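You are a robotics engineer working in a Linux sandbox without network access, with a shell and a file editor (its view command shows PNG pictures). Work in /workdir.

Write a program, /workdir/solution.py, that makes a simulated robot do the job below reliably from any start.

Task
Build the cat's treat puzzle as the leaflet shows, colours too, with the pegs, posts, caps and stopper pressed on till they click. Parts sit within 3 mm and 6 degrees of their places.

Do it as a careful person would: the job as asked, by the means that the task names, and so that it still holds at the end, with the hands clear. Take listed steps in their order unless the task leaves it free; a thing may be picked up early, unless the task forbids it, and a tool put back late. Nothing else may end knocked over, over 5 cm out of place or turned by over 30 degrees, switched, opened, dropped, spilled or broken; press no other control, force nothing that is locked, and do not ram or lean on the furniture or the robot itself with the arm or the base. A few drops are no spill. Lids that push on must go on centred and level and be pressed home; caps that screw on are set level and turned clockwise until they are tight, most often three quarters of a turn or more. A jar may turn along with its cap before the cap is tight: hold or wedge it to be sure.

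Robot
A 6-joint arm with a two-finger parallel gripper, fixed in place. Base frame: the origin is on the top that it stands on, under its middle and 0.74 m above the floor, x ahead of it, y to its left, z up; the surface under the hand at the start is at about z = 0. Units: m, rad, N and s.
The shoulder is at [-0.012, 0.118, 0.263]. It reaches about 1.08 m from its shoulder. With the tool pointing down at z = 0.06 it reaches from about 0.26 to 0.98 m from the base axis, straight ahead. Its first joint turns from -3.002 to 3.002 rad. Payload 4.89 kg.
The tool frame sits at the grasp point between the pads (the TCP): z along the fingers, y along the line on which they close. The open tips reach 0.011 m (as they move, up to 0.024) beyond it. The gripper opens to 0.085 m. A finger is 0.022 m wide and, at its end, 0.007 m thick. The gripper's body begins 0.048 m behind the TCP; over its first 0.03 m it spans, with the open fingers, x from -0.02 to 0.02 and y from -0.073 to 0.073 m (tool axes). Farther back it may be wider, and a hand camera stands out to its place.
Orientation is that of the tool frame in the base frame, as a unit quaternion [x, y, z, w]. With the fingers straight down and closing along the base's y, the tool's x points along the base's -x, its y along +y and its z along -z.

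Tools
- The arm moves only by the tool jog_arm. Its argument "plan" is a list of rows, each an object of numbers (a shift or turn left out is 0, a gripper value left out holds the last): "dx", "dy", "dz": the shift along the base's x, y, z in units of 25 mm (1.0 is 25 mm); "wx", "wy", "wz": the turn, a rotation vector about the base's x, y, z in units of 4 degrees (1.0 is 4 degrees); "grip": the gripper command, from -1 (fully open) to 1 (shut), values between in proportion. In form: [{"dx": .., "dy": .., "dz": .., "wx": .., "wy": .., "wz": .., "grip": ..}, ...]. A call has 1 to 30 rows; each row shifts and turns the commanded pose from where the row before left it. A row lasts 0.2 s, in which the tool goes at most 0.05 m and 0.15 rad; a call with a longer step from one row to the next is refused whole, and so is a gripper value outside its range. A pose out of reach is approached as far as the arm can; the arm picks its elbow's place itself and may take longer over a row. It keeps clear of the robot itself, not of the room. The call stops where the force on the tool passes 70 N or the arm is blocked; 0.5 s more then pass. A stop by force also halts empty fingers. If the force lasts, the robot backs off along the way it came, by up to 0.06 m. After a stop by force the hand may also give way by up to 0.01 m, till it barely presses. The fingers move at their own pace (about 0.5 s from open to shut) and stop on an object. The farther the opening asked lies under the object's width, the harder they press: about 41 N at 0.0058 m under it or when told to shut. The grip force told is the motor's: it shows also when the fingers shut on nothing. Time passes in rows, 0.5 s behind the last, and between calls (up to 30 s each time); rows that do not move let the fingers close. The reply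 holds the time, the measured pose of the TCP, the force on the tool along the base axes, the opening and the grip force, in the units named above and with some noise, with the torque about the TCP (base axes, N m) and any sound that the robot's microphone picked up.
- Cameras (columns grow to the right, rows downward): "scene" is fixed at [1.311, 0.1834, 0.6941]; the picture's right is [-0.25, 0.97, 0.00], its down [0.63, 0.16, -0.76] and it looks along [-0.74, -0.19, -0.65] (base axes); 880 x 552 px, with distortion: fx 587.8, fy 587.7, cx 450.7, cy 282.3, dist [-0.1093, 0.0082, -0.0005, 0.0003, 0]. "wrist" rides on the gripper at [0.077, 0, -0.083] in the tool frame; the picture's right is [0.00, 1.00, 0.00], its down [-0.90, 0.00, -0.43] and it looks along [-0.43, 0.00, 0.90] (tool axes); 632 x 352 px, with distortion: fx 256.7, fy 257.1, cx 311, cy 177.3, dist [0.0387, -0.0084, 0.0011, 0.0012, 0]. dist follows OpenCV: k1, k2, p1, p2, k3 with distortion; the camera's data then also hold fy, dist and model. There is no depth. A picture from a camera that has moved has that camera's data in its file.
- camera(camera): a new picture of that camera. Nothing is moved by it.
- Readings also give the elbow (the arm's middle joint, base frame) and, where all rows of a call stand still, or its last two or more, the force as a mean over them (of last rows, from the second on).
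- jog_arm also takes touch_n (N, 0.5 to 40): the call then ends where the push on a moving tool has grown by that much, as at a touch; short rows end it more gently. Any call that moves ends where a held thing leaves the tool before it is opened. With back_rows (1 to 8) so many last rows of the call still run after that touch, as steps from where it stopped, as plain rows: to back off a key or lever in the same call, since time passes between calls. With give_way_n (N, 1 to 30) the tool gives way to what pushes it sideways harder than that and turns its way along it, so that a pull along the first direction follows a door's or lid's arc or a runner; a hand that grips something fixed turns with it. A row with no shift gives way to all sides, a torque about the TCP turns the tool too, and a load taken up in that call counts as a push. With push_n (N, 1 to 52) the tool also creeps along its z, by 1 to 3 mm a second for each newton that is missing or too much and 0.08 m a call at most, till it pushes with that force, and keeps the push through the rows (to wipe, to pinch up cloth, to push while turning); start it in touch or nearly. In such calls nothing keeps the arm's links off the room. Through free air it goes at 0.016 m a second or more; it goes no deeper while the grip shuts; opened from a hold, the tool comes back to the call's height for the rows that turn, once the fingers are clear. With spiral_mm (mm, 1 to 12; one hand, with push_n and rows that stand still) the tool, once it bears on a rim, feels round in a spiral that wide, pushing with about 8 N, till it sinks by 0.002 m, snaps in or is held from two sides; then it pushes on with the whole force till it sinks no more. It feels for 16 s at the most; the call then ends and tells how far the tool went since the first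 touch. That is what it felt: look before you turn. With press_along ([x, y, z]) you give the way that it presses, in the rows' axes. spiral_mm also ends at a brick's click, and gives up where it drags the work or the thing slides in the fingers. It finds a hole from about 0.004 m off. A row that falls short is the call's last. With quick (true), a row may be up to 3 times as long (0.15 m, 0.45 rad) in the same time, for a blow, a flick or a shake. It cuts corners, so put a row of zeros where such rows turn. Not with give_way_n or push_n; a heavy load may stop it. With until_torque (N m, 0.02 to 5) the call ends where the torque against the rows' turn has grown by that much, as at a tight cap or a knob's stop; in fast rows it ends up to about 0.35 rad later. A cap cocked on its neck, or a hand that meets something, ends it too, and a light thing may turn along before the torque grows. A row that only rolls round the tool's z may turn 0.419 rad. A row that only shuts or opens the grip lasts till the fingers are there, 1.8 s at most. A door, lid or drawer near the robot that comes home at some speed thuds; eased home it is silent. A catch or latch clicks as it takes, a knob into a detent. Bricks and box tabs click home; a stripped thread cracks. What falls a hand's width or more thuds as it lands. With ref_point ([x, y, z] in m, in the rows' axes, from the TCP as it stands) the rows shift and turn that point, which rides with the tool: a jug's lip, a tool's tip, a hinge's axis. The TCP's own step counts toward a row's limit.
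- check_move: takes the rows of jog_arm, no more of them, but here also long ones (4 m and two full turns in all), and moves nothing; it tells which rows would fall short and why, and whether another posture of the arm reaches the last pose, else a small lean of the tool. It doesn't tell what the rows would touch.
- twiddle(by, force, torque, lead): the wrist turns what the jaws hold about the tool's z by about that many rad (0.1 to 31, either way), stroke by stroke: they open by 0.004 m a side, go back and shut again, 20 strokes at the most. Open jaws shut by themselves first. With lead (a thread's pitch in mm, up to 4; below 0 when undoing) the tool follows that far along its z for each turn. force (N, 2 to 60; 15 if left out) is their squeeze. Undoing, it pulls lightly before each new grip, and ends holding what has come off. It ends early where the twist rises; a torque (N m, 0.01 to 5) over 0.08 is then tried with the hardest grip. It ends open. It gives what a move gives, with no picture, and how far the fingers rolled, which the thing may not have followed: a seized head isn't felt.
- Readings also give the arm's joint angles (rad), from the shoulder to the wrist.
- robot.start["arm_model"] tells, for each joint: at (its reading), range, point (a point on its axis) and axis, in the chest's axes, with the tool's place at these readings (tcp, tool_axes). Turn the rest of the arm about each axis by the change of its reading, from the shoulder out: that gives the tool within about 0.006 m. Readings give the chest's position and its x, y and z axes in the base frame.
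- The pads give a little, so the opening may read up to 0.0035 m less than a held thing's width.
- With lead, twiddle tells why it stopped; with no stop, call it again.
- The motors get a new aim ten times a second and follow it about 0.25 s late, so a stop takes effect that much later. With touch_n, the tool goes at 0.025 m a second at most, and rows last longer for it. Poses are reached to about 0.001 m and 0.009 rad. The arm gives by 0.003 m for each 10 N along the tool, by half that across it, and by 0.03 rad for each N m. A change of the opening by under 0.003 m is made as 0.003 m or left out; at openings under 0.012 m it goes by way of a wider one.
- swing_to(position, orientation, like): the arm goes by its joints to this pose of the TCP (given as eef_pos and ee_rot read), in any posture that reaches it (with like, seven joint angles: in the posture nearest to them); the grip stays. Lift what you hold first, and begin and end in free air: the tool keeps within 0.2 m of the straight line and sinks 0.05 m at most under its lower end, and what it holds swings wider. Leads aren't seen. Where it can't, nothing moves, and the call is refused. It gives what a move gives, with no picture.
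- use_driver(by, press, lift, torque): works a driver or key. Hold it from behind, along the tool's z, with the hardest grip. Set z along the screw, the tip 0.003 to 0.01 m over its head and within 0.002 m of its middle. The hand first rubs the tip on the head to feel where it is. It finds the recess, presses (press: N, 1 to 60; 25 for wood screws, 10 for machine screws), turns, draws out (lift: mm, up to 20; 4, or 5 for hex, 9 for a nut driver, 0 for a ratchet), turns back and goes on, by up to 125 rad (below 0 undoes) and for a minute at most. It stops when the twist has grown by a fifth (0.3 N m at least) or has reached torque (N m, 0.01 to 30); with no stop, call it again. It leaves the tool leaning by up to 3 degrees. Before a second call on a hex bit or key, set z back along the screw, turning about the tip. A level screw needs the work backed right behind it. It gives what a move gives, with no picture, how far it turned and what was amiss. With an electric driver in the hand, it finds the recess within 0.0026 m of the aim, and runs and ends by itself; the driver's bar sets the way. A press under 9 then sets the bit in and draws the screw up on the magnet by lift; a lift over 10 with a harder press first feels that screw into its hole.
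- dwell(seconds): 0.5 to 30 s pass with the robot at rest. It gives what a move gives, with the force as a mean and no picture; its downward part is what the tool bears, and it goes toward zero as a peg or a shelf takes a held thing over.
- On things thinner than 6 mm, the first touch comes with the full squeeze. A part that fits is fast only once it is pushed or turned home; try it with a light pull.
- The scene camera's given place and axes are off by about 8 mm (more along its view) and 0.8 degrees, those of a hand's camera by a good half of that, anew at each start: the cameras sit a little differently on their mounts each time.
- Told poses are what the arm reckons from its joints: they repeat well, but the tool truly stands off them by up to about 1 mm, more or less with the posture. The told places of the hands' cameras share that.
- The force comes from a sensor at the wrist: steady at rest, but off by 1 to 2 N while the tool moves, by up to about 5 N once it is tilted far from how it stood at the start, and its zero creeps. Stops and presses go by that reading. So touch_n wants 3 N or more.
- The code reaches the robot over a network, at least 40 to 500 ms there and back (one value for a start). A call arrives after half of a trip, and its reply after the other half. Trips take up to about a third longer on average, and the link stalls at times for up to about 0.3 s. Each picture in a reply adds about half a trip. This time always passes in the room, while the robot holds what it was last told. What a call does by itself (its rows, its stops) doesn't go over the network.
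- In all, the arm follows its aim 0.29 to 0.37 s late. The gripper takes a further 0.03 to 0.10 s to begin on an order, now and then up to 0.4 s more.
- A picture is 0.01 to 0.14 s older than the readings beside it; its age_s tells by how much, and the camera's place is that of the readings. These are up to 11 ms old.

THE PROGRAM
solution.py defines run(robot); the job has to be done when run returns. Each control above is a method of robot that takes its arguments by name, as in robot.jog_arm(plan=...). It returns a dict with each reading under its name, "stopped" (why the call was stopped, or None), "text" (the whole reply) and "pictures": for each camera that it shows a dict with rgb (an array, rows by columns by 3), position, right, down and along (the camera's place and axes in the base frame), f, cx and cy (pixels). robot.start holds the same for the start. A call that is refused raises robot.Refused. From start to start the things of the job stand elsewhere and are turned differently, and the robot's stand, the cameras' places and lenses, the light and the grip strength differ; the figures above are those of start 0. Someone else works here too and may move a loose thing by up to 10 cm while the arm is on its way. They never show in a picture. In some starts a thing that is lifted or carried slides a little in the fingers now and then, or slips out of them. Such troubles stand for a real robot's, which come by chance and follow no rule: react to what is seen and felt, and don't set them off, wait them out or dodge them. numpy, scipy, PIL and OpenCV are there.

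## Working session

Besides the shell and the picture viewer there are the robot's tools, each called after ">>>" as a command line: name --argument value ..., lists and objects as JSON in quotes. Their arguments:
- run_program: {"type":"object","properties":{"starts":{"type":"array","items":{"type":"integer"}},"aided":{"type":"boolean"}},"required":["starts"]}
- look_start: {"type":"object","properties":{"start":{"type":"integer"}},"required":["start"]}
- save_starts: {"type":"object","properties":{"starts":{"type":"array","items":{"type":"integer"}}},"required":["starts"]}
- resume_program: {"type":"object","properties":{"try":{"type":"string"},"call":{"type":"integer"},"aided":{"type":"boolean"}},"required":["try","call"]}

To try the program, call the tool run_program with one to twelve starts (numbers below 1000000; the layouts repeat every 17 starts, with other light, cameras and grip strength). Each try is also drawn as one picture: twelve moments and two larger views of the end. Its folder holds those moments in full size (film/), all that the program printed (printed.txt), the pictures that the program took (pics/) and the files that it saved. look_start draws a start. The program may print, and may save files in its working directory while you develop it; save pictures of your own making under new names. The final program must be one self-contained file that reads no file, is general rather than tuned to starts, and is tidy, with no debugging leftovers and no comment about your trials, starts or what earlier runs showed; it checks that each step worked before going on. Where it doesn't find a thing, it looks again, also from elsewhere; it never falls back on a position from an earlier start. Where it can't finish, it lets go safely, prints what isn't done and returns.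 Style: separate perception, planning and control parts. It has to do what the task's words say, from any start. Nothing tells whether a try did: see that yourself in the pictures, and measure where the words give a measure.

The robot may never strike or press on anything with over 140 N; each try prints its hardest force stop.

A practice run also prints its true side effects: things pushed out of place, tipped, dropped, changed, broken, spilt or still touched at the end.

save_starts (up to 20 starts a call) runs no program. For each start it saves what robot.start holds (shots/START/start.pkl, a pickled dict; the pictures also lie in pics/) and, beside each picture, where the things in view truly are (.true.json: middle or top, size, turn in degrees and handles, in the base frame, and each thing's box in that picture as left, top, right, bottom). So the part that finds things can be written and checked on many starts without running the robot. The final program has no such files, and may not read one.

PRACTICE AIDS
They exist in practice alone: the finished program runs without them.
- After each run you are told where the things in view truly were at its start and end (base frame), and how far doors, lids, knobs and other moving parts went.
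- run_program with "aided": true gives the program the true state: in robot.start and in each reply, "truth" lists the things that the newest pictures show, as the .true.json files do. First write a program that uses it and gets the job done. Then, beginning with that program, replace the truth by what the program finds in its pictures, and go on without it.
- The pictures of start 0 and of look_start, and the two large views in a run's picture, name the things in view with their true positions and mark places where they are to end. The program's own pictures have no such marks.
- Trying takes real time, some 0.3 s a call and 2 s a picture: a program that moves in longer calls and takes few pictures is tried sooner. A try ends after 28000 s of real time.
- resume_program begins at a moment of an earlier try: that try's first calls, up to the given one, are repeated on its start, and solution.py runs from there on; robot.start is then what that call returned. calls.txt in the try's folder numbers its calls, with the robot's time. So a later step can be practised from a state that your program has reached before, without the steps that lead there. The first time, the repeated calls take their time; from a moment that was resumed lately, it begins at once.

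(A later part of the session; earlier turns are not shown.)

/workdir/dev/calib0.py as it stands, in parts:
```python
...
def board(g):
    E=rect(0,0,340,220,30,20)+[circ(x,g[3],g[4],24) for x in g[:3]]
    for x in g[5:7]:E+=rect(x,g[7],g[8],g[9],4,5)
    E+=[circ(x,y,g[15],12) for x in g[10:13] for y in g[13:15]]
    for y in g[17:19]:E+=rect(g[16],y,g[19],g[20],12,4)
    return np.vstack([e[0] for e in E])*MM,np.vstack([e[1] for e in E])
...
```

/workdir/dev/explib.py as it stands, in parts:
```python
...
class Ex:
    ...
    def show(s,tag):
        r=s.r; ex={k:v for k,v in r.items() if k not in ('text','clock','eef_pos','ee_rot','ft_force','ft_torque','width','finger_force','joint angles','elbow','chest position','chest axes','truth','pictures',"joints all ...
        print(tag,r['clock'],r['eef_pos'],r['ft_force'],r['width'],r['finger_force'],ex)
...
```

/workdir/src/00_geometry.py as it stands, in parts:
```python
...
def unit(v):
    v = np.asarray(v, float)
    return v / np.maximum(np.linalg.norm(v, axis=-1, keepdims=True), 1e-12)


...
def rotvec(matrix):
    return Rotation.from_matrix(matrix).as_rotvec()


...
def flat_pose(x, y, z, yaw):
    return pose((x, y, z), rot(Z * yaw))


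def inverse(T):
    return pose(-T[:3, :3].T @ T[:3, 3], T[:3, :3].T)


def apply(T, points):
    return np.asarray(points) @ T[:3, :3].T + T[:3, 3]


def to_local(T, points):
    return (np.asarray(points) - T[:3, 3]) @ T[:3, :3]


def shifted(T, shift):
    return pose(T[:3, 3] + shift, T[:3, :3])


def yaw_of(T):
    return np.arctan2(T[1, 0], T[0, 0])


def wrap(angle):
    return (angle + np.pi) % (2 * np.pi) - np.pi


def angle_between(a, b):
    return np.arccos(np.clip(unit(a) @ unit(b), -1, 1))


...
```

View /workdir/dev/z.png

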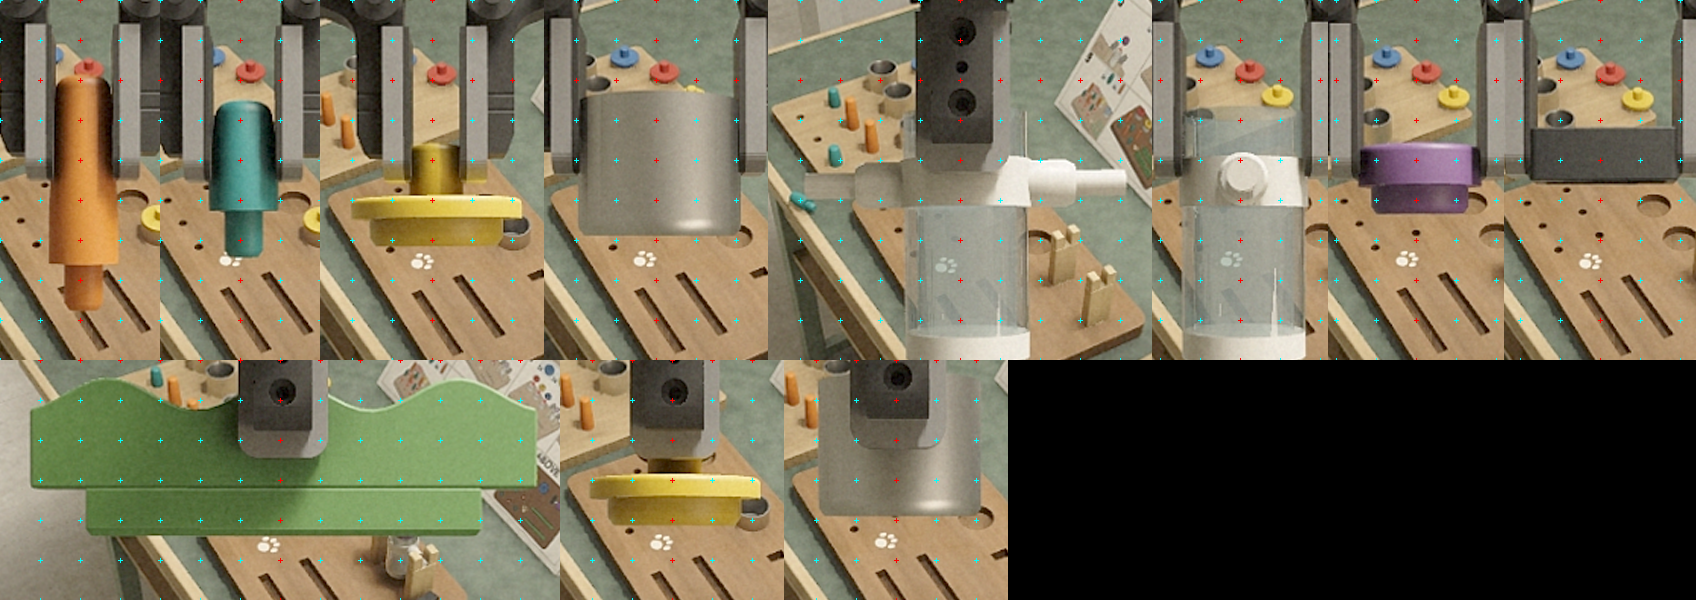

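```bash
cd /workdir; cat > src/10_models.py <<'E'

# ======================================================================================
# Models of the things (outlines are given in mm; a part's origin is the middle of its foot)
# ======================================================================================

@dataclass
class Edges:
    """Sample points on edges, with their directions and the normals of the two faces that meet there."""
    points: np.ndarray
    tangents: np.ndarray
    first: np.ndarray
    second: np.ndarray
    crease: np.ndarray          # how well the edge shows when both faces are in view

    def __getitem__(self, pick):
        return Edges(*(a[pick] for a in vars(self).values()))

    def moved(self, T):
        R = T[:3, :3].T
        return Edges(apply(T, self.points), self.tangents @ R, self.first @ R, self.second @ R, self.crease)

    @staticmethod
    def of(points, tangents, first, second, crease=1.0):
        shape = np.shape(points)
        return Edges(*(np.broadcast_to(a, shape) for a in (points, tangents, first, second)),
                     np.broadcast_to(crease, shape[:1]))

    @staticmethod
    def joined(pieces):
        return Edges(*(np.concatenate(a) for a in zip(*(vars(p).values() for p in pieces))))


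def rectangle(width, length, centre=(0, 0), radius=0.0):
    """Counter-clockwise outline of a rectangle with rounded corners."""
    corners = []
    for k, (a, b) in enumerate(((1, 1), (-1, 1), (-1, -1), (1, -1))):
        for t in (k + (np.linspace(0, 1, 5) if radius else np.zeros(1))) * np.pi / 2:
            corners.append((a * (width / 2 - radius) + radius * np.cos(t), b * (length / 2 - radius) + radius * np.sin(t)))
    return np.array(corners) + centre


def circle(radius, centre=(0, 0), count=24):
    t = np.arange(count) * 2 * np.pi / count
    return np.c_[np.cos(t), np.sin(t)] * radius / np.cos(np.pi / count) + centre


def sides_of(outline):
    """Directions, outward normals and lengths of a counter-clockwise outline's sides."""
    step = np.roll(outline, -1, axis=0) - outline
    along = unit(step)
    return along, np.c_[along[:, 1], -along[:, 0]], np.linalg.norm(step, axis=1)


def spread(length, spacing):
    count = max(1, round(length / spacing))
    return (np.arange(count) + 0.5) * length / count


def walk(outline, spacing):
    """Evenly spaced points along an outline, with directions and outward normals, in the plane z = 0."""
    along, out, length = sides_of(outline)
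    ends = np.cumsum(length)
    s = spread(ends[-1], spacing)
    side = np.searchsorted(ends, s)
    points = outline[side] + along[side] * (s - ends[side] + length[side])[:, None]
    return [np.c_[a, np.zeros(len(s))] for a in (points, along[side], out[side])]


def outline_distance(outline, points):
    """Signed distance of 2D points from an outline (negative inside)."""
    nearest = np.full(len(points), np.inf)
    inside = np.zeros(len(points), bool)
    for a, b in zip(outline, np.roll(outline, -1, axis=0)):
        side, offset = b - a, points - a
        share = np.clip(offset @ side / (side @ side), 0, 1)
        nearest = np.minimum(nearest, np.linalg.norm(offset - share[:, None] * side, axis=1))
        if side[1]:
            inside ^= ((offset[:, 1] >= 0) != (points[:, 1] >= b[1])) & (offset[:, 0] < offset[:, 1] * side[0] / side[1])
    return np.where(inside, -nearest, nearest)


def box_distance(points, low, high):
    excess = np.maximum(low - points, points - high)
    return np.linalg.norm(np.maximum(excess, 0), axis=-1) + np.minimum(excess.max(axis=-1), 0)


def box_hides(points, eye, low, high):
    """Whether the box lies between each point and the eye."""
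    ray = eye - points
    ray = np.where(np.abs(ray) < 1e-9, 1e-9, ray)
    a, b = (low - points) / ray, (high - points) / ray
    enter, leave = np.minimum(a, b).max(axis=-1), np.maximum(a, b).min(axis=-1)
    return (enter < leave) & (leave > 0) & (enter < 1)


ACROSS_X = pose(rotation=np.c_[Y, Z, X])
ACROSS_Y = pose(rotation=np.c_[X, Z, -Y])


class Prism:
    """An outline drawn out along the z axis of its frame."""

    def __init__(self, outline, low, high, frame=np.eye(4)):
        self.outline, self.low, self.high, self.frame = np.array(outline) * MM, low * MM, high * MM, frame

    def distance(self, points):
        p = to_local(self.frame, points)
        d = np.c_[outline_distance(self.outline, p[:, :2]), np.maximum(self.low - p[:, 2], p[:, 2] - self.high)]
        return np.linalg.norm(np.maximum(d, 0), axis=1) + np.minimum(d.max(axis=1), 0)

    def edges(self, spacing):
        points, along, out = walk(self.outline, spacing)
        pieces = [Edges.of(points + Z * self.low, along, out, -Z), Edges.of(points + Z * self.high, along, out, Z)]
        normals = np.c_[sides_of(self.outline)[1], np.zeros(len(self.outline))]
        heights = self.low + spread(self.high - self.low, spacing)
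        for k, corner in enumerate(self.outline):
            if normals[k - 1] @ normals[k] < 0.8:
                pieces.append(Edges.of(np.r_[corner, 0] + np.outer(heights, Z), Z, normals[k - 1], normals[k]))
        return Edges.joined(pieces).moved(self.frame)


class Lathe:
    """A counter-clockwise (radius, height) profile turned about the z axis of its frame."""

    def __init__(self, profile, frame=np.eye(4)):
        self.profile, self.frame = np.array(profile, float) * MM, frame
        along, out, length = sides_of(self.profile)
        rows = [np.r_[self.profile[k] + s * along[k], along[k], out[k]] for k in range(len(length))
                if out[k, 0] > 0.3 for s in spread(length[k], 2.5 * MM)]
        self.flank = np.array(rows)

    def distance(self, points):
        p = to_local(self.frame, points)
        mirrored = np.where(self.profile[:, :1] > 0, self.profile, self.profile - (1, 0))
        return outline_distance(mirrored, np.c_[np.hypot(p[:, 0], p[:, 1]), p[:, 2]])

    @staticmethod
    def _turned(rz, angle):
        rz = np.broadcast_to(rz, (len(angle), 2))
        return np.c_[rz[:, 0] * np.cos(angle), rz[:, 0] * np.sin(angle), rz[:, 1]]

    def edges(self, spacing):
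        out = sides_of(self.profile)[1]
        pieces = []
        for k, corner in enumerate(self.profile):
            if corner[0] > 0:
                t = spread(2 * np.pi, spacing / corner[0])
                pieces.append(Edges.of(self._turned(corner, t), self._turned((1, 0), t + np.pi / 2),
                                       self._turned(out[k - 1], t), self._turned(out[k], t),
                                       float(out[k - 1] @ out[k] < 0.4)))
        return Edges.joined(pieces).moved(self.frame)

    def limbs(self, eye):
        """The lines along which the round flanks turn away from the eye."""
        e, f = to_local(self.frame, eye), self.flank
        cosine = (f[:, 0] - f[:, 5] * (e[2] - f[:, 1]) / f[:, 4]) / max(np.hypot(e[0], e[1]), 1e-6)
        f, opening = f[np.abs(cosine) < 1], np.arccos(cosine[np.abs(cosine) < 1])
        f, t = np.r_[f, f], np.arctan2(e[1], e[0]) + np.r_[opening, -opening]
        normal = self._turned(f[:, 4:], t)
        return Edges.of(self._turned(f[:, :2], t), self._turned(f[:, 2:4], t), normal, normal).moved(self.frame)


@dataclass
class Pinch:
    """A place where the pads can hold a part: a patch in the plane midway between them."""
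    width: float                # mm between the pads
    across: tuple               # the patch's sideways and upward ranges, mm
    heights: tuple
    azimuth: float = None       # of the closing line about the part's z; None where it is round
    penalty: float = 0.0


class PartShape:
    """A loose part: its solids, colour, symmetry and the ways to hold it."""
    MARGIN = 8 * MM

    def __init__(self, name, size, colour, solids, pinches, is_round, clear=(), crease=0.5):
        self.name, self.colour, self.pinches, self.is_round = name, colour, pinches, is_round
        self.high = np.array(size) * MM * (0.5, 0.5, 1)
        self.low = self.high * (-1, -1, 0)
        self.centre = (self.low + self.high) / 2
        self.radius = np.linalg.norm(self.high - self.centre)
        self.origin = self.low - self.MARGIN
        counts = np.ceil((self.high + self.MARGIN - self.origin) / MM).astype(int) + 1
        grid = np.indices(counts).reshape(3, -1).T * MM + self.origin
        opaque = np.min([s.distance(grid) for s in solids], axis=0)
        whole = np.min([opaque] + [s.distance(grid) for s in clear], axis=0)
        self.field = whole.reshape(counts).astype(np.float32)
        self.opaque = (opaque < -0.75 * MM).reshape(counts)
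        self.lathes = [s for s in (*solids, *clear) if isinstance(s, Lathe)]
        edges = Edges.joined([s.edges(2.5 * MM) for s in (*solids, *clear)])
        self.edges = edges[self.distance(edges.points + unit(edges.first + edges.second) * MM) > 0.3 * MM]
        self.edges.crease = self.edges.crease * crease
        self.core = self._scattered(grid[opaque < -1.2 * MM], 24)
        self.skin = np.r_[self._scattered(grid[np.abs(whole) < 0.5 * MM], 120), self.edges.points[::2]]

    @staticmethod
    def _scattered(points, count):
        chosen, nearest = [], np.linalg.norm(points - points.mean(axis=0), axis=1)
        for _ in range(count):
            chosen.append(points[nearest.argmax()])
            nearest = np.minimum(nearest, np.linalg.norm(points - chosen[-1], axis=1))
        return np.array(chosen)

    def distance(self, points):
        near = np.clip(points, self.origin, self.high + self.MARGIN)
        inner = ndimage.map_coordinates(self.field, ((near - self.origin) / MM).T, order=1, mode="nearest")
        return inner + np.linalg.norm(points - near, axis=1) * 0.8

    def hides(self, points, eye):
        hidden = box_hides(points, eye, self.low, self.high)
        start = points[hidden]
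        ray = unit(eye - start)
        first = np.maximum(((self.centre - start) * ray).sum(axis=1) - self.radius, MM)
        steps = first[:, None] + np.arange(0, 2 * self.radius, 1.3 * MM)
        cell = ((start - self.origin)[:, None] + steps[..., None] * ray[:, None]) / MM + 0.5
        cell = np.clip(cell.astype(int), 0, np.array(self.opaque.shape) - 1)
        hidden[hidden] = self.opaque[cell[..., 0], cell[..., 1], cell[..., 2]].any(axis=1)
        return hidden

    def visible_edges(self, eye, every=1):
        """Points, directions and weights of the edges that an eye (in the part's frame) sees."""
        edges = Edges.joined([self.edges] + [lathe.limbs(eye) for lathe in self.lathes])
        sight = unit(eye - edges.points)
        a, b = (edges.first * sight).sum(axis=1), (edges.second * sight).sum(axis=1)
        weight = np.where(np.minimum(a, b) < 0.01, 1.0, edges.crease)
        keep = np.flatnonzero((np.maximum(a, b) > -0.01) & (weight > 0)
                              & (np.abs((edges.tangents * sight).sum(axis=1)) < 0.97))[::every]
        keep = keep[~self.hides(edges.points[keep], eye)]
        return edges.points[keep], edges.tangents[keep], weight[keep]

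    def lowest(self, rotation):
        """Height of the lowest point over the origin when the part is turned so."""
        return (self.skin @ rotation[2]).min()


class SlabShape:
    """A plate whose top face bears lines: the board, a tray or the leaflet."""
    is_round = False

    def __init__(self, name, size, colour, outlines, spacing, frame=np.eye(4)):
        self.name, self.colour, self.frame = name, colour, frame
        self.high = np.array(size) * MM * (0.5, 0.5, 1)
        self.low = self.high * (-1, -1, 0)
        self.centre = apply(frame, (self.low + self.high) / 2)
        self.radius = np.linalg.norm(self.high - self.low) / 2
        lines = [walk(o * MM, min(spacing * MM, sides_of(o * MM)[2].sum() / 16)) for o in outlines]
        self.points = apply(frame, np.concatenate([line[0] for line in lines]) + Z * self.high[2])
        self.tangents = np.concatenate([line[1] for line in lines]) @ frame[:3, :3].T
        inner = itertools.product(np.linspace(-0.9, 0.9, 7), np.linspace(-0.9, 0.9, 5), [1])
        self.core = apply(frame, np.array(list(inner)) * self.high)

    def distance(self, points):
        return box_distance(to_local(self.frame, points), self.low, self.high)

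    def hides(self, points, eye):
        return box_hides(to_local(self.frame, points), to_local(self.frame, eye), self.low + MM, self.high - MM)

    def visible_edges(self, eye, every=1):
        keep = slice(None, None if to_local(self.frame, eye)[2] > 0.03 else 0, every)
        return self.points[keep], self.tangents[keep], np.ones(len(self.points))[keep]


def peg_shape(name, colour, height):
    profile = [(0, 0), (4.2, 0), (5, 0.8), (5, 12), (9, 12), (7.1, height - 3.5), (6, height - 1), (3.6, height), (0, height)]
    return PartShape(name, (18, 18, height), colour, [Lathe(profile)], [Pinch(17, (0, 0), (13, height - 4))], True)


def cover_shape(colour):
    profile = [(0, 0), (17.2, 0), (17.2, 7), (22, 7), (22, 11.2), (21.2, 12), (7, 12), (7, 24.8), (5.8, 26), (0, 26)]
    pinches = [Pinch(14, (0, 0), (13, 25)), Pinch(44, (0, 0), (7, 12), penalty=1.5)]
    return PartShape(colour + " cover", (44, 44, 26), colour, [Lathe(profile)], pinches, True)


def post_shape():
    outline = [(-10, 0), (10, 0), (10, 14), (15, 14), (15, 90), (4.5, 90), (4.5, 72), (-4.5, 72), (-4.5, 90), (-15, 90),
               (-15, 14), (-10, 14)]
    pinches = [Pinch(12, (-15, 15), (50, 90), 0.0), Pinch(30, (-6, 6), (50, 90), np.pi / 2, penalty=1.0)]
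    return PartShape("post", (12, 30, 90), None, [Prism(outline, -6, 6, ACROSS_X)], pinches, False, crease=0.7)


def tube_shape():
    axle = [(0, 15), (6, 15), (6, 28), (3.5, 28), (3.5, 41), (0, 41)]
    solids = [Lathe([(0, 0), (16, 0), (16, 8), (0, 8)]), Lathe([(13, 40), (16.2, 40), (16.2, 52), (13, 52)])]
    solids += [Lathe(axle, flat_pose(0, 0, 46 * MM, turn) @ ACROSS_X) for turn in (0, np.pi)]
    wall = Lathe([(13, 8), (16, 8), (16, 64), (13, 64)])
    pinches = [Pinch(32, (0, 0), (38, 63), np.pi / 2), Pinch(32, (0, 0), (2, 34), 0.0, penalty=2.0)]
    return PartShape("tube", (82, 33, 64), "white", solids, pinches, False, clear=[wall], crease=0.7)


def cap_shape():
    walls = [Prism(rectangle(3, 37, (x, 0)), 0, 10) for x in (-8, 8)] + [Prism(rectangle(19, 3, (0, y)), 0, 10) for y in (-17, 17)]
    block = Prism(rectangle(19, 37), 0, 13.4)
    pinches = [Pinch(37, (-9.5, 9.5), (0, 13.4), np.pi / 2), Pinch(19, (-18.5, 18.5), (0, 13.4), 0.0, penalty=1.5)]
    return PartShape("cap", (19, 37, 13.4), "black", [block], pinches, False, crease=0.2)


def fence_shape():
    crest = [(x, 36 + 4 * np.cos(x * 3 * np.pi / 64)) for x in np.linspace(64, -64, 25)]
    outline = [(-64, 12), (-50, 12), (-50, 0), (50, 0), (50, 12), (64, 12)] + crest
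    return PartShape("fence", (128, 12, 40), "green", [Prism(outline, -6, 6, ACROSS_Y)],
                     [Pinch(12, (-30, 30), (13, 36), np.pi / 2)], False)


POST, TUBE, CAP, FENCE = post_shape(), tube_shape(), cap_shape(), fence_shape()
STOPPER = PartShape("stopper", (32, 32, 17), "purple",
                    [Lathe([(0, 0), (12.6, 0), (12.6, 7), (16, 7), (16, 15.8), (14.8, 17), (0, 17)])],
                    [Pinch(32, (0, 0), (7, 16))], True)
CUP = PartShape("cup", (42, 42, 34), "steel",
                [Lathe([(0, 0), (20, 0), (21, 1), (21, 34), (18.3, 34), (18.3, 3), (0, 3)])],
                [Pinch(42, (0, 0), (3, 34))], True)
COVERS = {colour: cover_shape(colour) for colour in ("red", "yellow", "blue")}
PEGS = {"orange": peg_shape("tall peg", "orange", 60), "teal": peg_shape("short peg", "teal", 40)}
KIT = {POST: 2, TUBE: 1, CAP: 2, STOPPER: 1, CUP: 3, FENCE: 2, **dict.fromkeys(COVERS.values(), 1),
       **dict.fromkeys(PEGS.values(), 3)}

# Places on the board, mm from its middle.
WELLS = [(-128, 62), (-62, 62), (4, 62)]
MORTISES = [(70, 56), (140, 56)]
SLOTS = [(78, -26), (78, -78)]
PEG_HOLES = [(x, y) for y in (-22, -76) for x in (-138, -92, -46)]
BOARD = SlabShape("board", (340, 220, 22), "wood",
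                  [rectangle(340, 220, radius=14)] + [circle(21.5, c) for c in WELLS]
                  + [rectangle(12.6, 20.6, c) for c in MORTISES] + [rectangle(101, 12.9, c) for c in SLOTS]
                  + [circle(5.2, c, 16) for c in PEG_HOLES], 8)
TRAY = SlabShape("tray", (210, 280, 18), "wood", [rectangle(210, 280, radius=10)], 8)

# The leaflet's origin is the middle of its lower edge; PLAN is its picture of the board from above.
PLAN_CENTRE, PLAN_SCALE = np.array([124.5, -106]), 0.312
LEAFLET = SlabShape("leaflet", (424, 300, 3), "paper",
                    [rectangle(424, 300), rectangle(340 * PLAN_SCALE, 220 * PLAN_SCALE, PLAN_CENTRE, 4)], 12,
                    pose(rotation=rot(X * 60 * DEG)) @ pose((0, 0.15, -3 * MM)))


@dataclass(eq=False)
class Thing:
    shape: object
    pose: np.ndarray
    score: float = 0.0

    @property
    def centre(self):
        return apply(self.pose, self.shape.centre)

    @property
    def tilt(self):
        return angle_between(self.pose[:3, 2], Z)

    def distance(self, points):
        return self.shape.distance(to_local(self.pose, points))

    def hides(self, points, eye):
        return self.shape.hides(to_local(self.pose, points), to_local(self.pose, eye))


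def tip_reach(opening):
    """How far the fingertips reach beyond the TCP at an opening; the fingers swing on links."""
    link = 57.15 * MM
    return 24 * MM - link + np.sqrt(link ** 2 - (opening / 2 - 6 * MM) ** 2)


def hand_boxes(opening):
    """The hand as boxes (low corner, high corner) in the tool frame; the first two are the pads."""
    w, tip = opening / MM / 2, tip_reach(opening) / MM
    finger = [((-11, w, tip - 37.5), (11, w + 7, tip)),
              ((-8, w + 7, tip - 12), (8, w + 11.5, tip - 2)),
              ((-9, w + 7, tip - 40), (9, w + 14, tip - 12)),
              ((-18, w, tip - 54), (18, w + 33, tip - 38)),
              ((-19.5, w / 2, -66), (19.5, w + 33, tip - 52)),
              ((-19.5, 0, -98), (19.5, 73, -58))]
    boxes = []
    for low, high in finger:
        boxes += [(low, high), ((low[0], -high[1], low[2]), (high[0], -low[1], high[2]))]
    boxes += [((-18, -25, -100), (18, 25, -48)), ((-36, -36, -150), (36, 36, -98)),
              ((-56, -17, -118), (-30, 17, -81)), ((61, -15, -118), (98, 15, -80)), ((36, -6, -126), (62, 6, -104))]
    return np.array(boxes) * MM

E
python3 - <<'E'
import re
s=open('/workdir/src/10_models.py').read()
s=s.replace('''    walls = [Prism(rectangle(3, 37, (x, 0)), 0, 10) for x in (-8, 8)] + [Prism(rectangle(19, 3, (0, y)), 0, 10) for y in (-17, 17)]
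''','')
open('/workdir/src/10_models.py','w').write(s)
E
cat > src/20_vision.py <<'E'

# ======================================================================================
# Perception: pictures, and fitting models to them
# ======================================================================================

EDGE_BINS = 12
UNSEEN = 0.3                    # the evidence granted to a model point that a picture cannot show


def ramp(value, zero, one):
    return np.clip((value - zero) / (one - zero), 0, 1)


def sample(image, uv, interpolation=cv2.INTER_LINEAR, outside=0):
    """Image values at pixel positions given as a (rows, columns, 2) array."""
    return cv2.remap(image, np.asarray(uv, np.float32), None, interpolation, borderValue=outside)


class Camera:
    """What is known of one camera beyond its told data: how it truly sits, and its colour cast."""

    def __init__(self):
        self.mount = np.eye(4)
        self.gains = np.ones(3, np.float32)
        self.calibrated = False


class View:
    """An undistorted picture with the pose of its camera, and for the wrist camera that of the hand."""

    def __init__(self, picture, camera, tool=None, opening=None):
        self.camera, self.tool, self.opening = camera, tool, opening
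        self.K = np.array([[picture["f"], 0, picture["cx"]], [0, picture.get("fy", picture["f"]), picture["cy"]], [0, 0, 1]])
        rgb = np.ascontiguousarray(picture["rgb"][..., :3])
        self.height, self.width = rgb.shape[:2]
        lens = np.asarray(picture.get("dist", np.zeros(5)), float)
        u, v = cv2.initUndistortRectifyMap(self.K, lens, None, self.K, (self.width, self.height), cv2.CV_32FC1)
        self.rgb = cv2.remap(rgb, u, v, cv2.INTER_CUBIC, borderMode=cv2.BORDER_REPLICATE)
        self.framed = ((u > 2) & (v > 2) & (u < self.width - 3) & (v < self.height - 3)).astype(np.uint8)
        axes = np.c_[picture["right"], picture["down"], picture["along"]]
        self.told = pose(picture["position"], Rotation.from_matrix(axes).as_matrix())
        self.cache = {}

    def cached(self, key, make):
        if key not in self.cache:
            self.cache[key] = make()
        return self.cache[key]

    @property
    def pose(self):
        return self.told @ self.camera.mount

    @property
    def eye(self):
        return self.pose[:3, 3]

    def project(self, points):
        h = to_local(self.pose, points) @ self.K.T
        return h[..., :2] / np.maximum(h[..., 2:], 1e-3)

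    def rays(self, uv):
        return unit(np.c_[uv, np.ones(len(uv))] @ np.linalg.inv(self.K).T @ self.pose[:3, :3].T)

    def shows(self, points):
        """Whether points fall in the picture and beside the hand."""
        return sample(self.open_area, self.project(points)[None], cv2.INTER_NEAREST)[0] > 0

    @property
    def open_area(self):
        def make():
            mask = self.framed.copy()
            if self.tool is not None:
                margin = (0.7 if self.camera.calibrated else 9) * MM
                for low, high in hand_boxes(self.opening)[:13]:
                    corners = np.array(list(itertools.product(*zip(low - margin, high + margin))))
                    corners[:, 2] = np.maximum(corners[:, 2], -0.08)
                    hull = cv2.convexHull(np.clip(self.project(apply(self.tool, corners)), -4e3, 4e3).astype(np.int32))
                    cv2.fillConvexPoly(mask, hull, 0)
            return mask
        return self.cached("open", make)

    def unhidden(self, points, others):
        """Whether points are seen past the hand and past other things."""
        seen = sample(self.framed, self.project(points)[None], cv2.INTER_NEAREST)[0] > 0
        if self.tool is not None and self.camera.calibrated:
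            boxes = hand_boxes(self.opening)[:13, :, None]
            margin = np.array([1.0, -0.3, 1.0]) * MM
            seen &= ~box_hides(to_local(self.tool, points), to_local(self.tool, self.eye),
                               boxes[:, 0] - margin, boxes[:, 1] + margin).any(axis=0)
        else:
            seen &= self.shows(points)
        eye = self.eye
        for other in others:
            ray, towards = unit(points[seen] - eye), other.centre - eye
            if (np.linalg.norm(np.cross(ray, towards), axis=1) < other.shape.radius).any():
                seen[seen] = ~other.hides(points[seen], eye)
        return seen

    @property
    def lab(self):
        """The picture in a colour space in which changes of hue count more than shading."""
        def make():
            smooth = cv2.GaussianBlur(self.rgb.astype(np.float32) / 255, (0, 0), 0.6)
            return cv2.cvtColor(smooth, cv2.COLOR_RGB2Lab) * np.float32([1, 1.3, 1.3])
        return self.cached("lab", make)

    def colour(self, name):
        """How much each pixel looks like a named colour, from 0 to 1."""
        def make_hsv():
            smooth = cv2.GaussianBlur(self.rgb.astype(np.float32) / 255, (0, 0), 0.8) * self.camera.gains
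            hsv = cv2.cvtColor(smooth, cv2.COLOR_RGB2HSV)
            hsv[..., 2] /= np.median(hsv[..., 2][self.open_area > 0]) + 0.02
            return hsv
        return self.cached(name, lambda: colour_likeness(name, self.cached("hsv", make_hsv)).astype(np.float32))

    def edge_maps(self, blur):
        """For each edge direction, how near each pixel is to such an edge; the maps are stacked downward."""
        def make():
            lab = cv2.GaussianBlur(self.lab, (0, 0), 0.7)
            gx, gy = (cv2.Sobel(lab, cv2.CV_32F, a, 1 - a) / 8 for a in (1, 0))
            xx, yy, xy = (gx * gx).sum(axis=2), (gy * gy).sum(axis=2), (gx * gy).sum(axis=2)
            angle = 0.5 * np.arctan2(2 * xy, xx - yy)
            strength = np.sqrt(xx + yy) / (lab[..., 0] + 20) * 1e4
            dx, dy = ((strength * f(angle)).astype(np.int16) for f in (np.cos, np.sin))
            levels = [(cv2.Canny(dx, dy, t * 0.6, t, L2gradient=True) > 0) & (self.open_area > 0) for t in (170, 450)]
            maps = []
            for k in range(EDGE_BINS):
                alike = np.cos(2 * (angle - k * np.pi / EDGE_BINS)) > np.cos(2 * 15 * DEG)
                near = [cv2.distanceTransform((~(level & alike)).astype(np.uint8), cv2.DIST_L2, 3) for level in levels]
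                evidence = np.mean([np.exp(-np.minimum(d / blur, 6) ** 2 / 2) for d in near], axis=0)
                maps.append((np.where(self.open_area > 0, evidence, UNSEEN) * 255).astype(np.uint8))
            return np.vstack(maps)
        return self.cached(("edges", blur), make)


# name: (hue range in degrees, saturation range, range of brightness relative to the picture)
COLOURS = {
    "red": ((345, 372), (0.45, 1), (0.2, 9)),
    "orange": ((16, 31), (0.62, 1), (0.7, 9)),
    "yellow": ((43, 62), (0.5, 1), (0.3, 9)),
    "green": ((85, 130), (0.4, 1), (0.2, 9)),
    "teal": ((160, 195), (0.42, 1), (0.2, 9)),
    "blue": ((200, 240), (0.35, 1), (0.2, 9)),
    "purple": ((262, 320), (0.2, 1), (0.2, 9)),
    "wood": ((12, 44), (0.22, 0.8), (0.4, 9)),
    "paper": (None, (0, 0.25), (1.0, 9)),
    "white": (None, (0, 0.22), (0.8, 9)),
    "steel": (None, (0, 0.25), (0.3, 9)),
    "black": (None, (0, 0.35), (0, 0.55)),
}


def colour_likeness(name, hsv):
    hues, saturations, values = COLOURS[name]
    likeness = np.ones(hsv.shape[:-1], np.float32)
    if hues:
        likeness *= ramp(np.abs((hsv[..., 0] - np.mean(hues) + 180) % 360 - 180) - np.ptp(hues) / 2, 4, 0)
    for channel, (low, high), soft in ((1, saturations, 0.08), (2, values, 0.15)):
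        likeness *= ramp(hsv[..., channel], low - soft, low) * ramp(hsv[..., channel], high + soft, high)
    return likeness


def projected_edges(view, shape, T, every=1):
    """A model's visible edge points: in the base frame, in the picture, their normals there, their weights."""
    points, tangents, weight = shape.visible_edges(to_local(T, view.eye), every)
    points = apply(T, points)
    uv = view.project(points)
    along = unit(view.project(points + tangents @ T[:3, :3].T * 1e-4) - uv)
    return points, uv, np.c_[along[:, 1], -along[:, 0]], weight


def sweep(shape, poses, shifts, views, blur, every=3):
    """Scores every pose at every shift (in the base frame) by the edges and the colour that the views show."""
    total = np.zeros((len(poses), len(shifts)), np.float32)
    for view in views:
        maps, onto = view.edge_maps(blur), view.K @ view.pose[:3, :3].T
        moves = (shifts @ onto.T).astype(np.float32)

        def pixels(points):
            h = ((points - view.eye) @ onto.T).astype(np.float32)
            depth = np.maximum(h[:, None, 2] + moves[:, 2], np.float32(1e-3))
            return (h[:, None, 0] + moves[:, 0]) / depth, (h[:, None, 1] + moves[:, 1]) / depth

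        for row, T in zip(total, poses):
            points, _, normal, weight = projected_edges(view, shape, T, every)
            if len(points) < 5:
                row += UNSEEN
                continue
            bins = np.round(np.arctan2(normal[:, 1], normal[:, 0]) / np.pi * EDGE_BINS) % EDGE_BINS
            u, v = pixels(points)
            v = np.clip(v, 0, view.height - 1) + (bins[:, None] * view.height).astype(np.float32)
            found = cv2.remap(maps, u, v, cv2.INTER_NEAREST, borderValue=UNSEEN * 255)
            score = (weight / weight.sum() / 255).astype(np.float32) @ found
            if shape.colour:
                tint = view.cached(("tint", shape.colour),
                                   lambda: np.where(view.open_area > 0, view.colour(shape.colour), np.float32(UNSEEN)))
                found = cv2.remap(tint, *pixels(apply(T, shape.core)), cv2.INTER_NEAREST, borderValue=UNSEEN)
                score = 0.6 * score + 0.4 * found.mean(axis=0)
            row += score
    return total / len(views)


def square_grid(half, step):
    s = np.arange(-(half // step), half // step + 1) * step
    return np.array([(x, y, 0) for x in s for y in s])


@dataclass
class Matches:
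    """Model edge points in one view, each with the nearest edge that the picture has along its normal."""
    view: View
    points: np.ndarray          # in the model's frame
    normal: np.ndarray
    target: np.ndarray
    weight: np.ndarray
    strength: np.ndarray        # 0 where no edge was found, 1 for a clear one

    def residuals(self, T):
        """Distances in pixels, and their gradients with respect to the points' places in the base frame."""
        camera, K = self.view.pose, self.view.K
        world = apply(T, self.points)
        local = to_local(camera, world)
        scaled = self.normal * (K[0, 0], K[1, 1]) / local[:, 2:]
        gradient = np.c_[scaled, -(scaled * local[:, :2]).sum(axis=1) / local[:, 2]] @ camera[:3, :3].T
        return ((self.view.project(world) - self.target) * self.normal).sum(axis=1), gradient, world


def match_edges(view, shape, T, reach, others):
    points, uv, normal, weight = projected_edges(view, shape, T)
    seen = view.unhidden(points, others) if len(points) else np.zeros(0, bool)
    if seen.sum() < 4:
        return None
    points, uv, normal, weight = points[seen], uv[seen], normal[seen], weight[seen]
    steps = np.arange(-reach - 1, reach + 1.01, 0.5)
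    line = uv[:, None] + steps[:, None] * normal[:, None]
    beside = np.c_[-normal[:, 1], normal[:, 0]][:, None] * 0.8
    profile = (sample(view.lab, line + beside, cv2.INTER_CUBIC) + sample(view.lab, line - beside, cv2.INTER_CUBIC)) / 2
    change = np.linalg.norm(profile[:, 2:] - profile[:, :-2], axis=2)
    steps, middle = steps[2:-2], change[:, 1:-1]
    contrast = middle / (profile[:, 2:-2, 0] + 20) * ((middle >= change[:, :-2]) & (middle >= change[:, 2:]))
    best = (np.sqrt(np.minimum(contrast, 0.2)) * np.exp(-(steps / reach) ** 2 / 2)).argmax(axis=1)
    rows = np.arange(len(best))
    a, b, c = (change[rows, best + k] for k in range(3))
    offset = steps[best] + 0.25 * np.clip((a - c) / np.minimum(a - 2 * b + c, -1e-6), -2, 2)
    return Matches(view, to_local(T, points), normal, uv + offset[:, None] * normal, weight,
                   ramp(contrast[rows, best], 0.015, 0.06))


def nudged(T, step, pivot):
    """The pose shifted by step[:3] and turned by step[3:] about a point of its own."""
    R = rot(step[3:]) @ T[:3, :3]
    return pose(apply(T, pivot) + step[:3] - R @ pivot, R)


def stiffness(shift, turn, axes=np.eye(3)):
    """Prior information on a pose from the spreads (mm, degrees) of its shifts and turns along given axes."""
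    information = np.zeros((6, 6))
    information[:3, :3] = axes @ np.diag(1 / (np.array(shift, float) * MM) ** 2) @ axes.T
    information[3:, 3:] = axes @ np.diag(1 / (np.array(turn, float) * DEG) ** 2) @ axes.T
    return information


LOOSE = stiffness((10, 10, 10), (20, 20, 20))
LEVEL = stiffness((20, 20, 0.3), (0.1, 0.1, 20))


def fit(shape, start, views, prior=LOOSE, others=(), reaches=(4, 3, 2, 1.5)):
    """Pulls a model onto the edges in the views; gives a Thing scored by how much of it they confirm."""
    T = start
    for reach in reaches:
        found = [m for m in (match_edges(view, shape, T, reach, others) for view in views) if m]
        for _ in range(3):
            offset = np.r_[apply(T, shape.centre) - apply(start, shape.centre), rotvec(T[:3, :3] @ start[:3, :3].T)]
            normal_matrix, pull = prior.copy(), prior @ offset
            for m in found:
                residual, gradient, world = m.residuals(T)
                J = np.c_[gradient, np.cross(world - apply(T, shape.centre), gradient)]
                weight = m.weight * m.strength / (1 + (residual / (0.3 * reach)) ** 2)
                normal_matrix += J.T @ (J * weight[:, None])
                pull += J.T @ (weight * residual)
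            T = nudged(T, -np.linalg.solve(normal_matrix, pull), shape.centre)
    return Thing(shape, T, confirmation(shape, T, views, others))


def confirmation(shape, T, views, others=()):
    """The share of a model's edges and colour that the views bear out."""
    edge_sum, edge_weight, tints = 0.0, 12.0, []
    for view in views:
        m = match_edges(view, shape, T, 2, others)
        if m:
            edge_sum += (m.weight * m.strength * np.exp(-m.residuals(T)[0] ** 2 / (2 * 0.8 ** 2))).sum()
            edge_weight += m.weight.sum()
        if m and shape.colour:
            core = apply(T, shape.core)
            seen = view.unhidden(core, [o for o in others if isinstance(o.shape, PartShape)]) & view.shows(core)
            tints += list(sample(view.colour(shape.colour), view.project(core)[None])[0][seen])
    tint = ramp(np.sum(tints) / (len(tints) + 2), 0, 0.6) if shape.colour else 1.0
    return edge_sum / edge_weight * (0.3 + 0.7 * tint)


def calibrate(camera, views, board):
    """Finds how the wrist camera sits on the hand, together with the board's pose, from views of the board."""
    T = board
    prior = np.zeros((12, 12))
    prior[:6, :6], prior[6:, 6:] = stiffness((30, 30, 1), (0.2, 0.2, 20)), stiffness((6, 6, 6), (1, 1, 1))
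    for reach in (12, 10, 8, 6, 4, 3, 2, 1.5, 1.5):
        found = [m for m in (match_edges(view, BOARD, T, reach, ()) for view in views) if m]
        for _ in range(3):
            offset = np.r_[T[:3, 3] - board[:3, 3], rotvec(T[:3, :3] @ board[:3, :3].T),
                           camera.mount[:3, 3], rotvec(camera.mount[:3, :3])]
            normal_matrix, pull = prior.copy(), prior @ offset
            for m in found:
                residual, gradient, world = m.residuals(T)
                inner, local = gradient @ m.view.pose[:3, :3], to_local(m.view.pose, world)
                J = np.c_[gradient, np.cross(world - T[:3, 3], gradient), -inner, -np.cross(local, inner)]
                weight = m.strength / (1 + (residual / (0.3 * reach)) ** 2)
                normal_matrix += J.T @ (J * weight[:, None])
                pull += J.T @ (weight * residual)
            step = -np.linalg.solve(normal_matrix, pull)
            T = nudged(T, step[:6], np.zeros(3))
            camera.mount = camera.mount @ pose(step[6:9], rot(step[9:]))
    camera.calibrated = True
    for view in views:
        view.cache.clear()
    return Thing(BOARD, T, confirmation(BOARD, T, views))


def peaks(scores, poses, shifts, count, apart):
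    """The best poses of a sweep that differ from each other by a distance or by a large turn."""
    chosen = []
    for flat in np.argsort(-scores, axis=None)[:400]:
        i, j = np.unravel_index(flat, scores.shape)
        T = shifted(poses[i], shifts[j])
        if all(gap(T, other)[0] > apart or gap(T, other)[1] > 25 * DEG for _, other in chosen):
            chosen.append((scores[i, j], T))
            if len(chosen) == count:
                break
    return chosen


def find_slab(shape, views, centre, half, yaws, step=0.012, blur=4.0, others=()):
    """Searches a square of the table for a board, a tray or the leaflet; gives the fits, best first."""
    poses = [flat_pose(centre[0], centre[1], 0, yaw) for yaw in yaws]
    shifts = square_grid(half, step)
    scores = sweep(shape, poses, shifts, views, blur, every=max(1, len(shape.points) // 70))
    prior = LEVEL if views[0].camera.calibrated else stiffness((30, 30, 6), (0.7, 0.7, 20))
    fits = [fit(shape, T, views, prior, others, (8, 6, 4, 3, 2, 2)) for _, T in peaks(scores, poses, shifts, 8, 0.03)]
    return sorted(fits, key=lambda thing: -thing.score)

E
cat > dev/lib.py <<'E'
import glob,pickle,json,sys,time,os
for _f in sorted(glob.glob('/workdir/src/*.py')): exec(compile(open(_f).read(),_f,'exec'))
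np.set_printoptions(suppress=True,linewidth=160,precision=2)
def draw(view,things,k=1,others=()):
    im=cv2.resize(view.rgb[:,:,::-1],None,fx=k,fy=k,interpolation=cv2.INTER_CUBIC)
    for t in things:
        P,uv,n,w=projected_edges(view,t.shape,t.pose)
        if not len(P): continue
        ok=view.unhidden(P,[o for o in others if o is not t])
        for q,ww in zip(uv[ok],w[ok]): cv2.circle(im,(int((q[0]+.5)*k),int((q[1]+.5)*k)),0 if k<2 else 1,(255,0,255) if ww==1 else (255,255,0),-1)
    return im
def grid(ims,cols,out='/workdir/dev/z.png'):
    h=max(i.shape[0] for i in ims);w=max(i.shape[1] for i in ims)
    ims=[np.pad(i,((0,h-i.shape[0]),(0,w-i.shape[1]),(0,0))) for i in ims]
    while len(ims)%cols: ims.append(np.zeros_like(ims[0]))
    cv2.imwrite(out,np.vstack([np.hstack(ims[i:i+cols]) for i in range(0,len(ims),cols)]))
def label(im,s):
    im=np.ascontiguousarray(im);cv2.putText(im,str(s),(3,13),0,0.45,(0,0,0),3);cv2.putText(im,str(s),(3,13),0,0.45,(255,255,255),1);return im
def truth(s): return json.load(open(f'/workdir/shots/{s%17}/pics/000_scene.true.json'))['things']
E
cat > dev/t_scene.py <<'E'
import time;t0=time.time()
exec(open('/workdir/dev/lib.py').read());print('load',time.time()-t0)
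ims=[]
for s in sorted(map(int,os.listdir('shots'))):
    d=pickle.load(open(f'shots/{s}/start.pkl','rb'));v=View(d['pictures']['scene'],Camera());t0=time.time()
    B=find_slab(BOARD,[v],(0.35,0),0.8,np.arange(0,360,5)*DEG);b=truth(s)[0]
    Lf=find_slab(LEAFLET,[v],B[0].pose[:2,3],0.5,np.arange(0,360,5)*DEG)
    l=inverse(B[0].pose)@Lf[0].pose
    alt=lambda F:max([f.score for f in F if gap(f.pose,F[0].pose)[0]>.03 or gap(f.pose,F[0].pose)[1]>.3]+[0])
    print(s,'%.2f/%.2f'%(B[0].score,alt(B)),((B[0].centre-b['centre'])*1e3).round(),round(wrap(yaw_of(B[0].pose)-b['yaw']*DEG)/DEG,1),'leaf %.2f/%.2f'%(Lf[0].score,alt(Lf)),(l[:3,3]*1e3).round(),round(yaw_of(l)/DEG),'%.1fs'%(time.time()-t0))
    a,c=np.meshgrid(np.arange(-65,65,.6),np.arange(45,-45,-.6));P=np.stack([a+PLAN_CENTRE[0],c+PLAN_CENTRE[1],0*a+3],-1)*MM
    ims.append(label(sample(v.rgb,v.project(apply(Lf[0].pose@LEAFLET.frame,P)),cv2.INTER_CUBIC)[:,:,::-1],s))
grid(ims,7)
E
python3 dev/t_scene.py
```

```text
load 1.9519298076629639
0 0.89/0.52 [-2. -5. -4.] 0.4 leaf 0.83/0.59 [ 35. 214.   5.] 1 1.4s
1 0.92/0.45 [-8.  9.  2.] -0.3 leaf 0.85/0.36 [101. 184.   6.] -1 1.3s
2 0.51/0.47 [ 131. 1183.   -7.] -123.1 leaf 0.32/0.29 [-45.  13.  12.] -1 1.2s
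3 0.81/0.39 [ 4. 22. -0.] 0.6 leaf 0.84/0.33 [-45. 138.   4.] 2 1.3s
4 0.71/0.41 [9. 6. 2.] 0.0 leaf 0.78/0.30 [ 11. 180.   1.] 4 1.3s
5 0.91/0.50 [ -6. -22.  10.] -0.1 leaf 0.71/0.45 [-37. 235.   5.] -2 1.2s
6 0.89/0.49 [-2. 27.  5.] -0.9 leaf 0.87/0.49 [ 18. 241.   6.] -1 1.1s
7 0.70/0.48 [21. -9. -3.] 0.9 leaf 0.79/0.00 [ 80. 216.  -1.] 2 1.1s
8 0.39/0.21 [11.  5. 10.] -0.2 leaf 0.45/0.44 [236.  56.  -4.] -90 1.2s
9 0.91/0.42 [-3.  9. 10.] -0.1 leaf 0.80/0.60 [ 90. 168.   5.] -1 1.2s
10 0.88/0.43 [-10.   9.   5.] 0.7 leaf 0.82/0.50 [ 85. 179.   6.] -3 1.2s
11 0.92/0.49 [ -5.   2. -17.] -0.5 leaf 0.85/0.44 [ 58. 220.   9.] 1 1.3s
12 0.89/0.50 [-13.  12.  -2.] 0.2 leaf 0.88/0.30 [ 12. 196.   5.] 3 1.1s
13 0.92/0.47 [-7. 15.  7.] -0.0 leaf 0.81/0.59 [ 83. 180.   5.] 1 1.2s
14 0.87/0.44 [-13.  -5.  -9.] 0.4 leaf 0.85/0.55 [108. 215.   5.] 4 1.2s
15 0.88/0.48 [ 1. -2.  2.] 0.1 leaf 0.76/0.55 [119. 192.   5.] 10 1.2s
16 0.88/0.41 [-14.   5.   2.] 1.1 leaf 0.81/0.30 [ -63. -218.    5.] 178 1.2s
17 0.83/0.35 [ 1. -4. -9.] -0.2 leaf 0.68/0.41 [ 36. 213.   5.] 1 1.3s
18 0.86/0.49 [  6. -23.   4.] -0.9 leaf 0.90/0.59 [102. 183.   6.] 0 1.2s
19 0.90/0.48 [-10.   6.  10.] -1.0 leaf 0.80/0.61 [ 67. 183.   4.] 4 1.3s
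26 0.90/0.46 [-1. -3. -1.] -0.2 leaf 0.82/0.37 [ 85. 161.   5.] -3 1.3s
27 0.88/0.44 [ 1. -9. -9.] 0.4 leaf 0.67/0.00 [ 87. 176.  12.] -5 1.3s
30 0.90/0.50 [ 7.  9. -9.] -0.4 leaf 0.84/0.60 [ 84. 179.   6.] 1 1.2s
32 0.93/0.48 [-3. -3.  1.] -0.3 leaf 0.81/0.58 [118. 193.   6.] 10 1.2s
33 0.91/0.48 [15. -5. -5.] 0.2 leaf 0.76/0.52 [ -63. -216.    6.] 177 1.3s
34 0.88/0.54 [-17.   6.  -8.] -0.5 leaf 0.83/0.57 [ 35. 215.   5.] 1 1.3s
51 0.67/0.50 [-20. -13.  10.] -0.7 leaf 0.85/0.48 [ 37. 228.  -8.] 3 1.4s
```

View /workdir/dev/z.png

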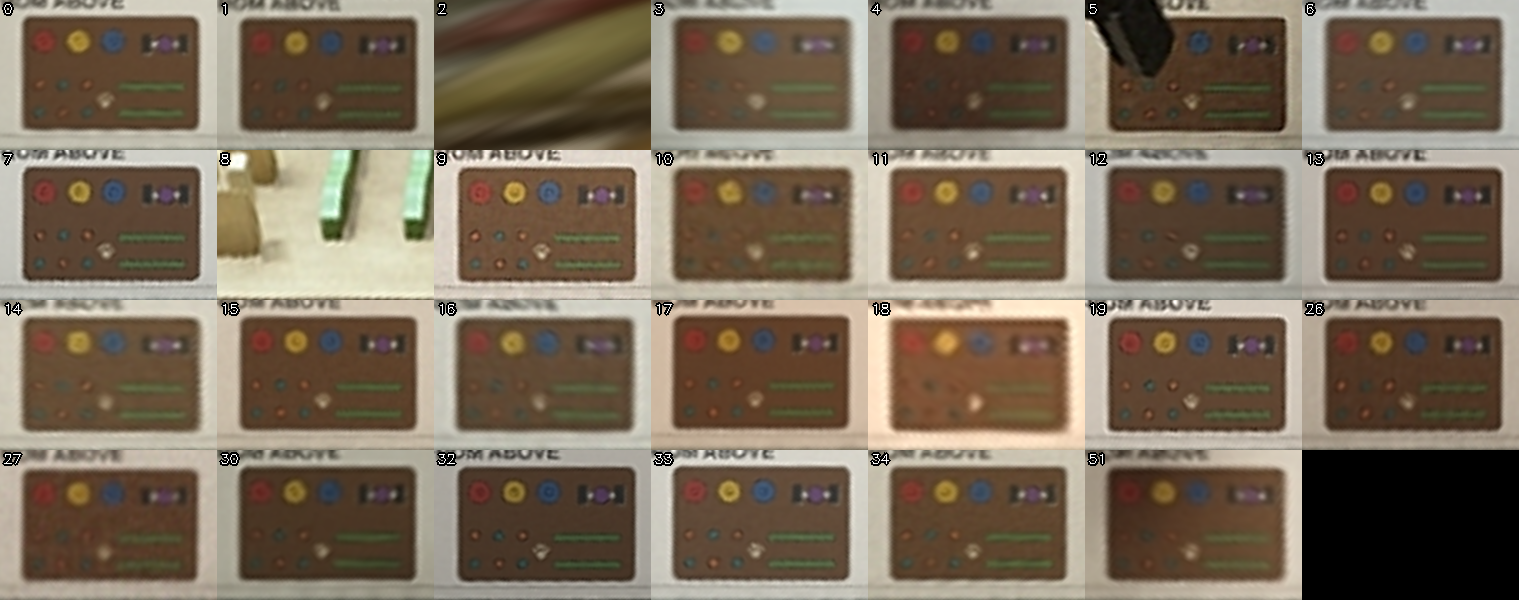

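```bash
cd /workdir
cat > dev/a.py <<'E'
exec(open('/workdir/dev/lib.py').read())
ims=[]
for s in (2,10,13,5):
    d=pickle.load(open(f'shots/{s}/start.pkl','rb'));v=View(d['pictures']['scene'],Camera())
    a,c=np.meshgrid(np.arange(-300,340,1.6),np.arange(300,-400,-1.6));P=np.stack([a,c,0*a+100],-1)*MM
    im=sample(v.rgb,v.project(P),cv2.INTER_CUBIC)[:,:,::-1];im=(255*(im/255.)**.6).astype(np.uint8).copy()
    for x in range(-300,340,100):
        for y in range(-400,301,100): cv2.drawMarker(im,(int((x+300)/1.6),int((300-y)/1.6)),(0,0,255) if x==0 or y==0 else (255,255,0),0,8)
    ims.append(label(im,f'{s} {v.eye}'))
grid(ims,4)
E
python3 dev/a.py
```

```text
(no output)
```

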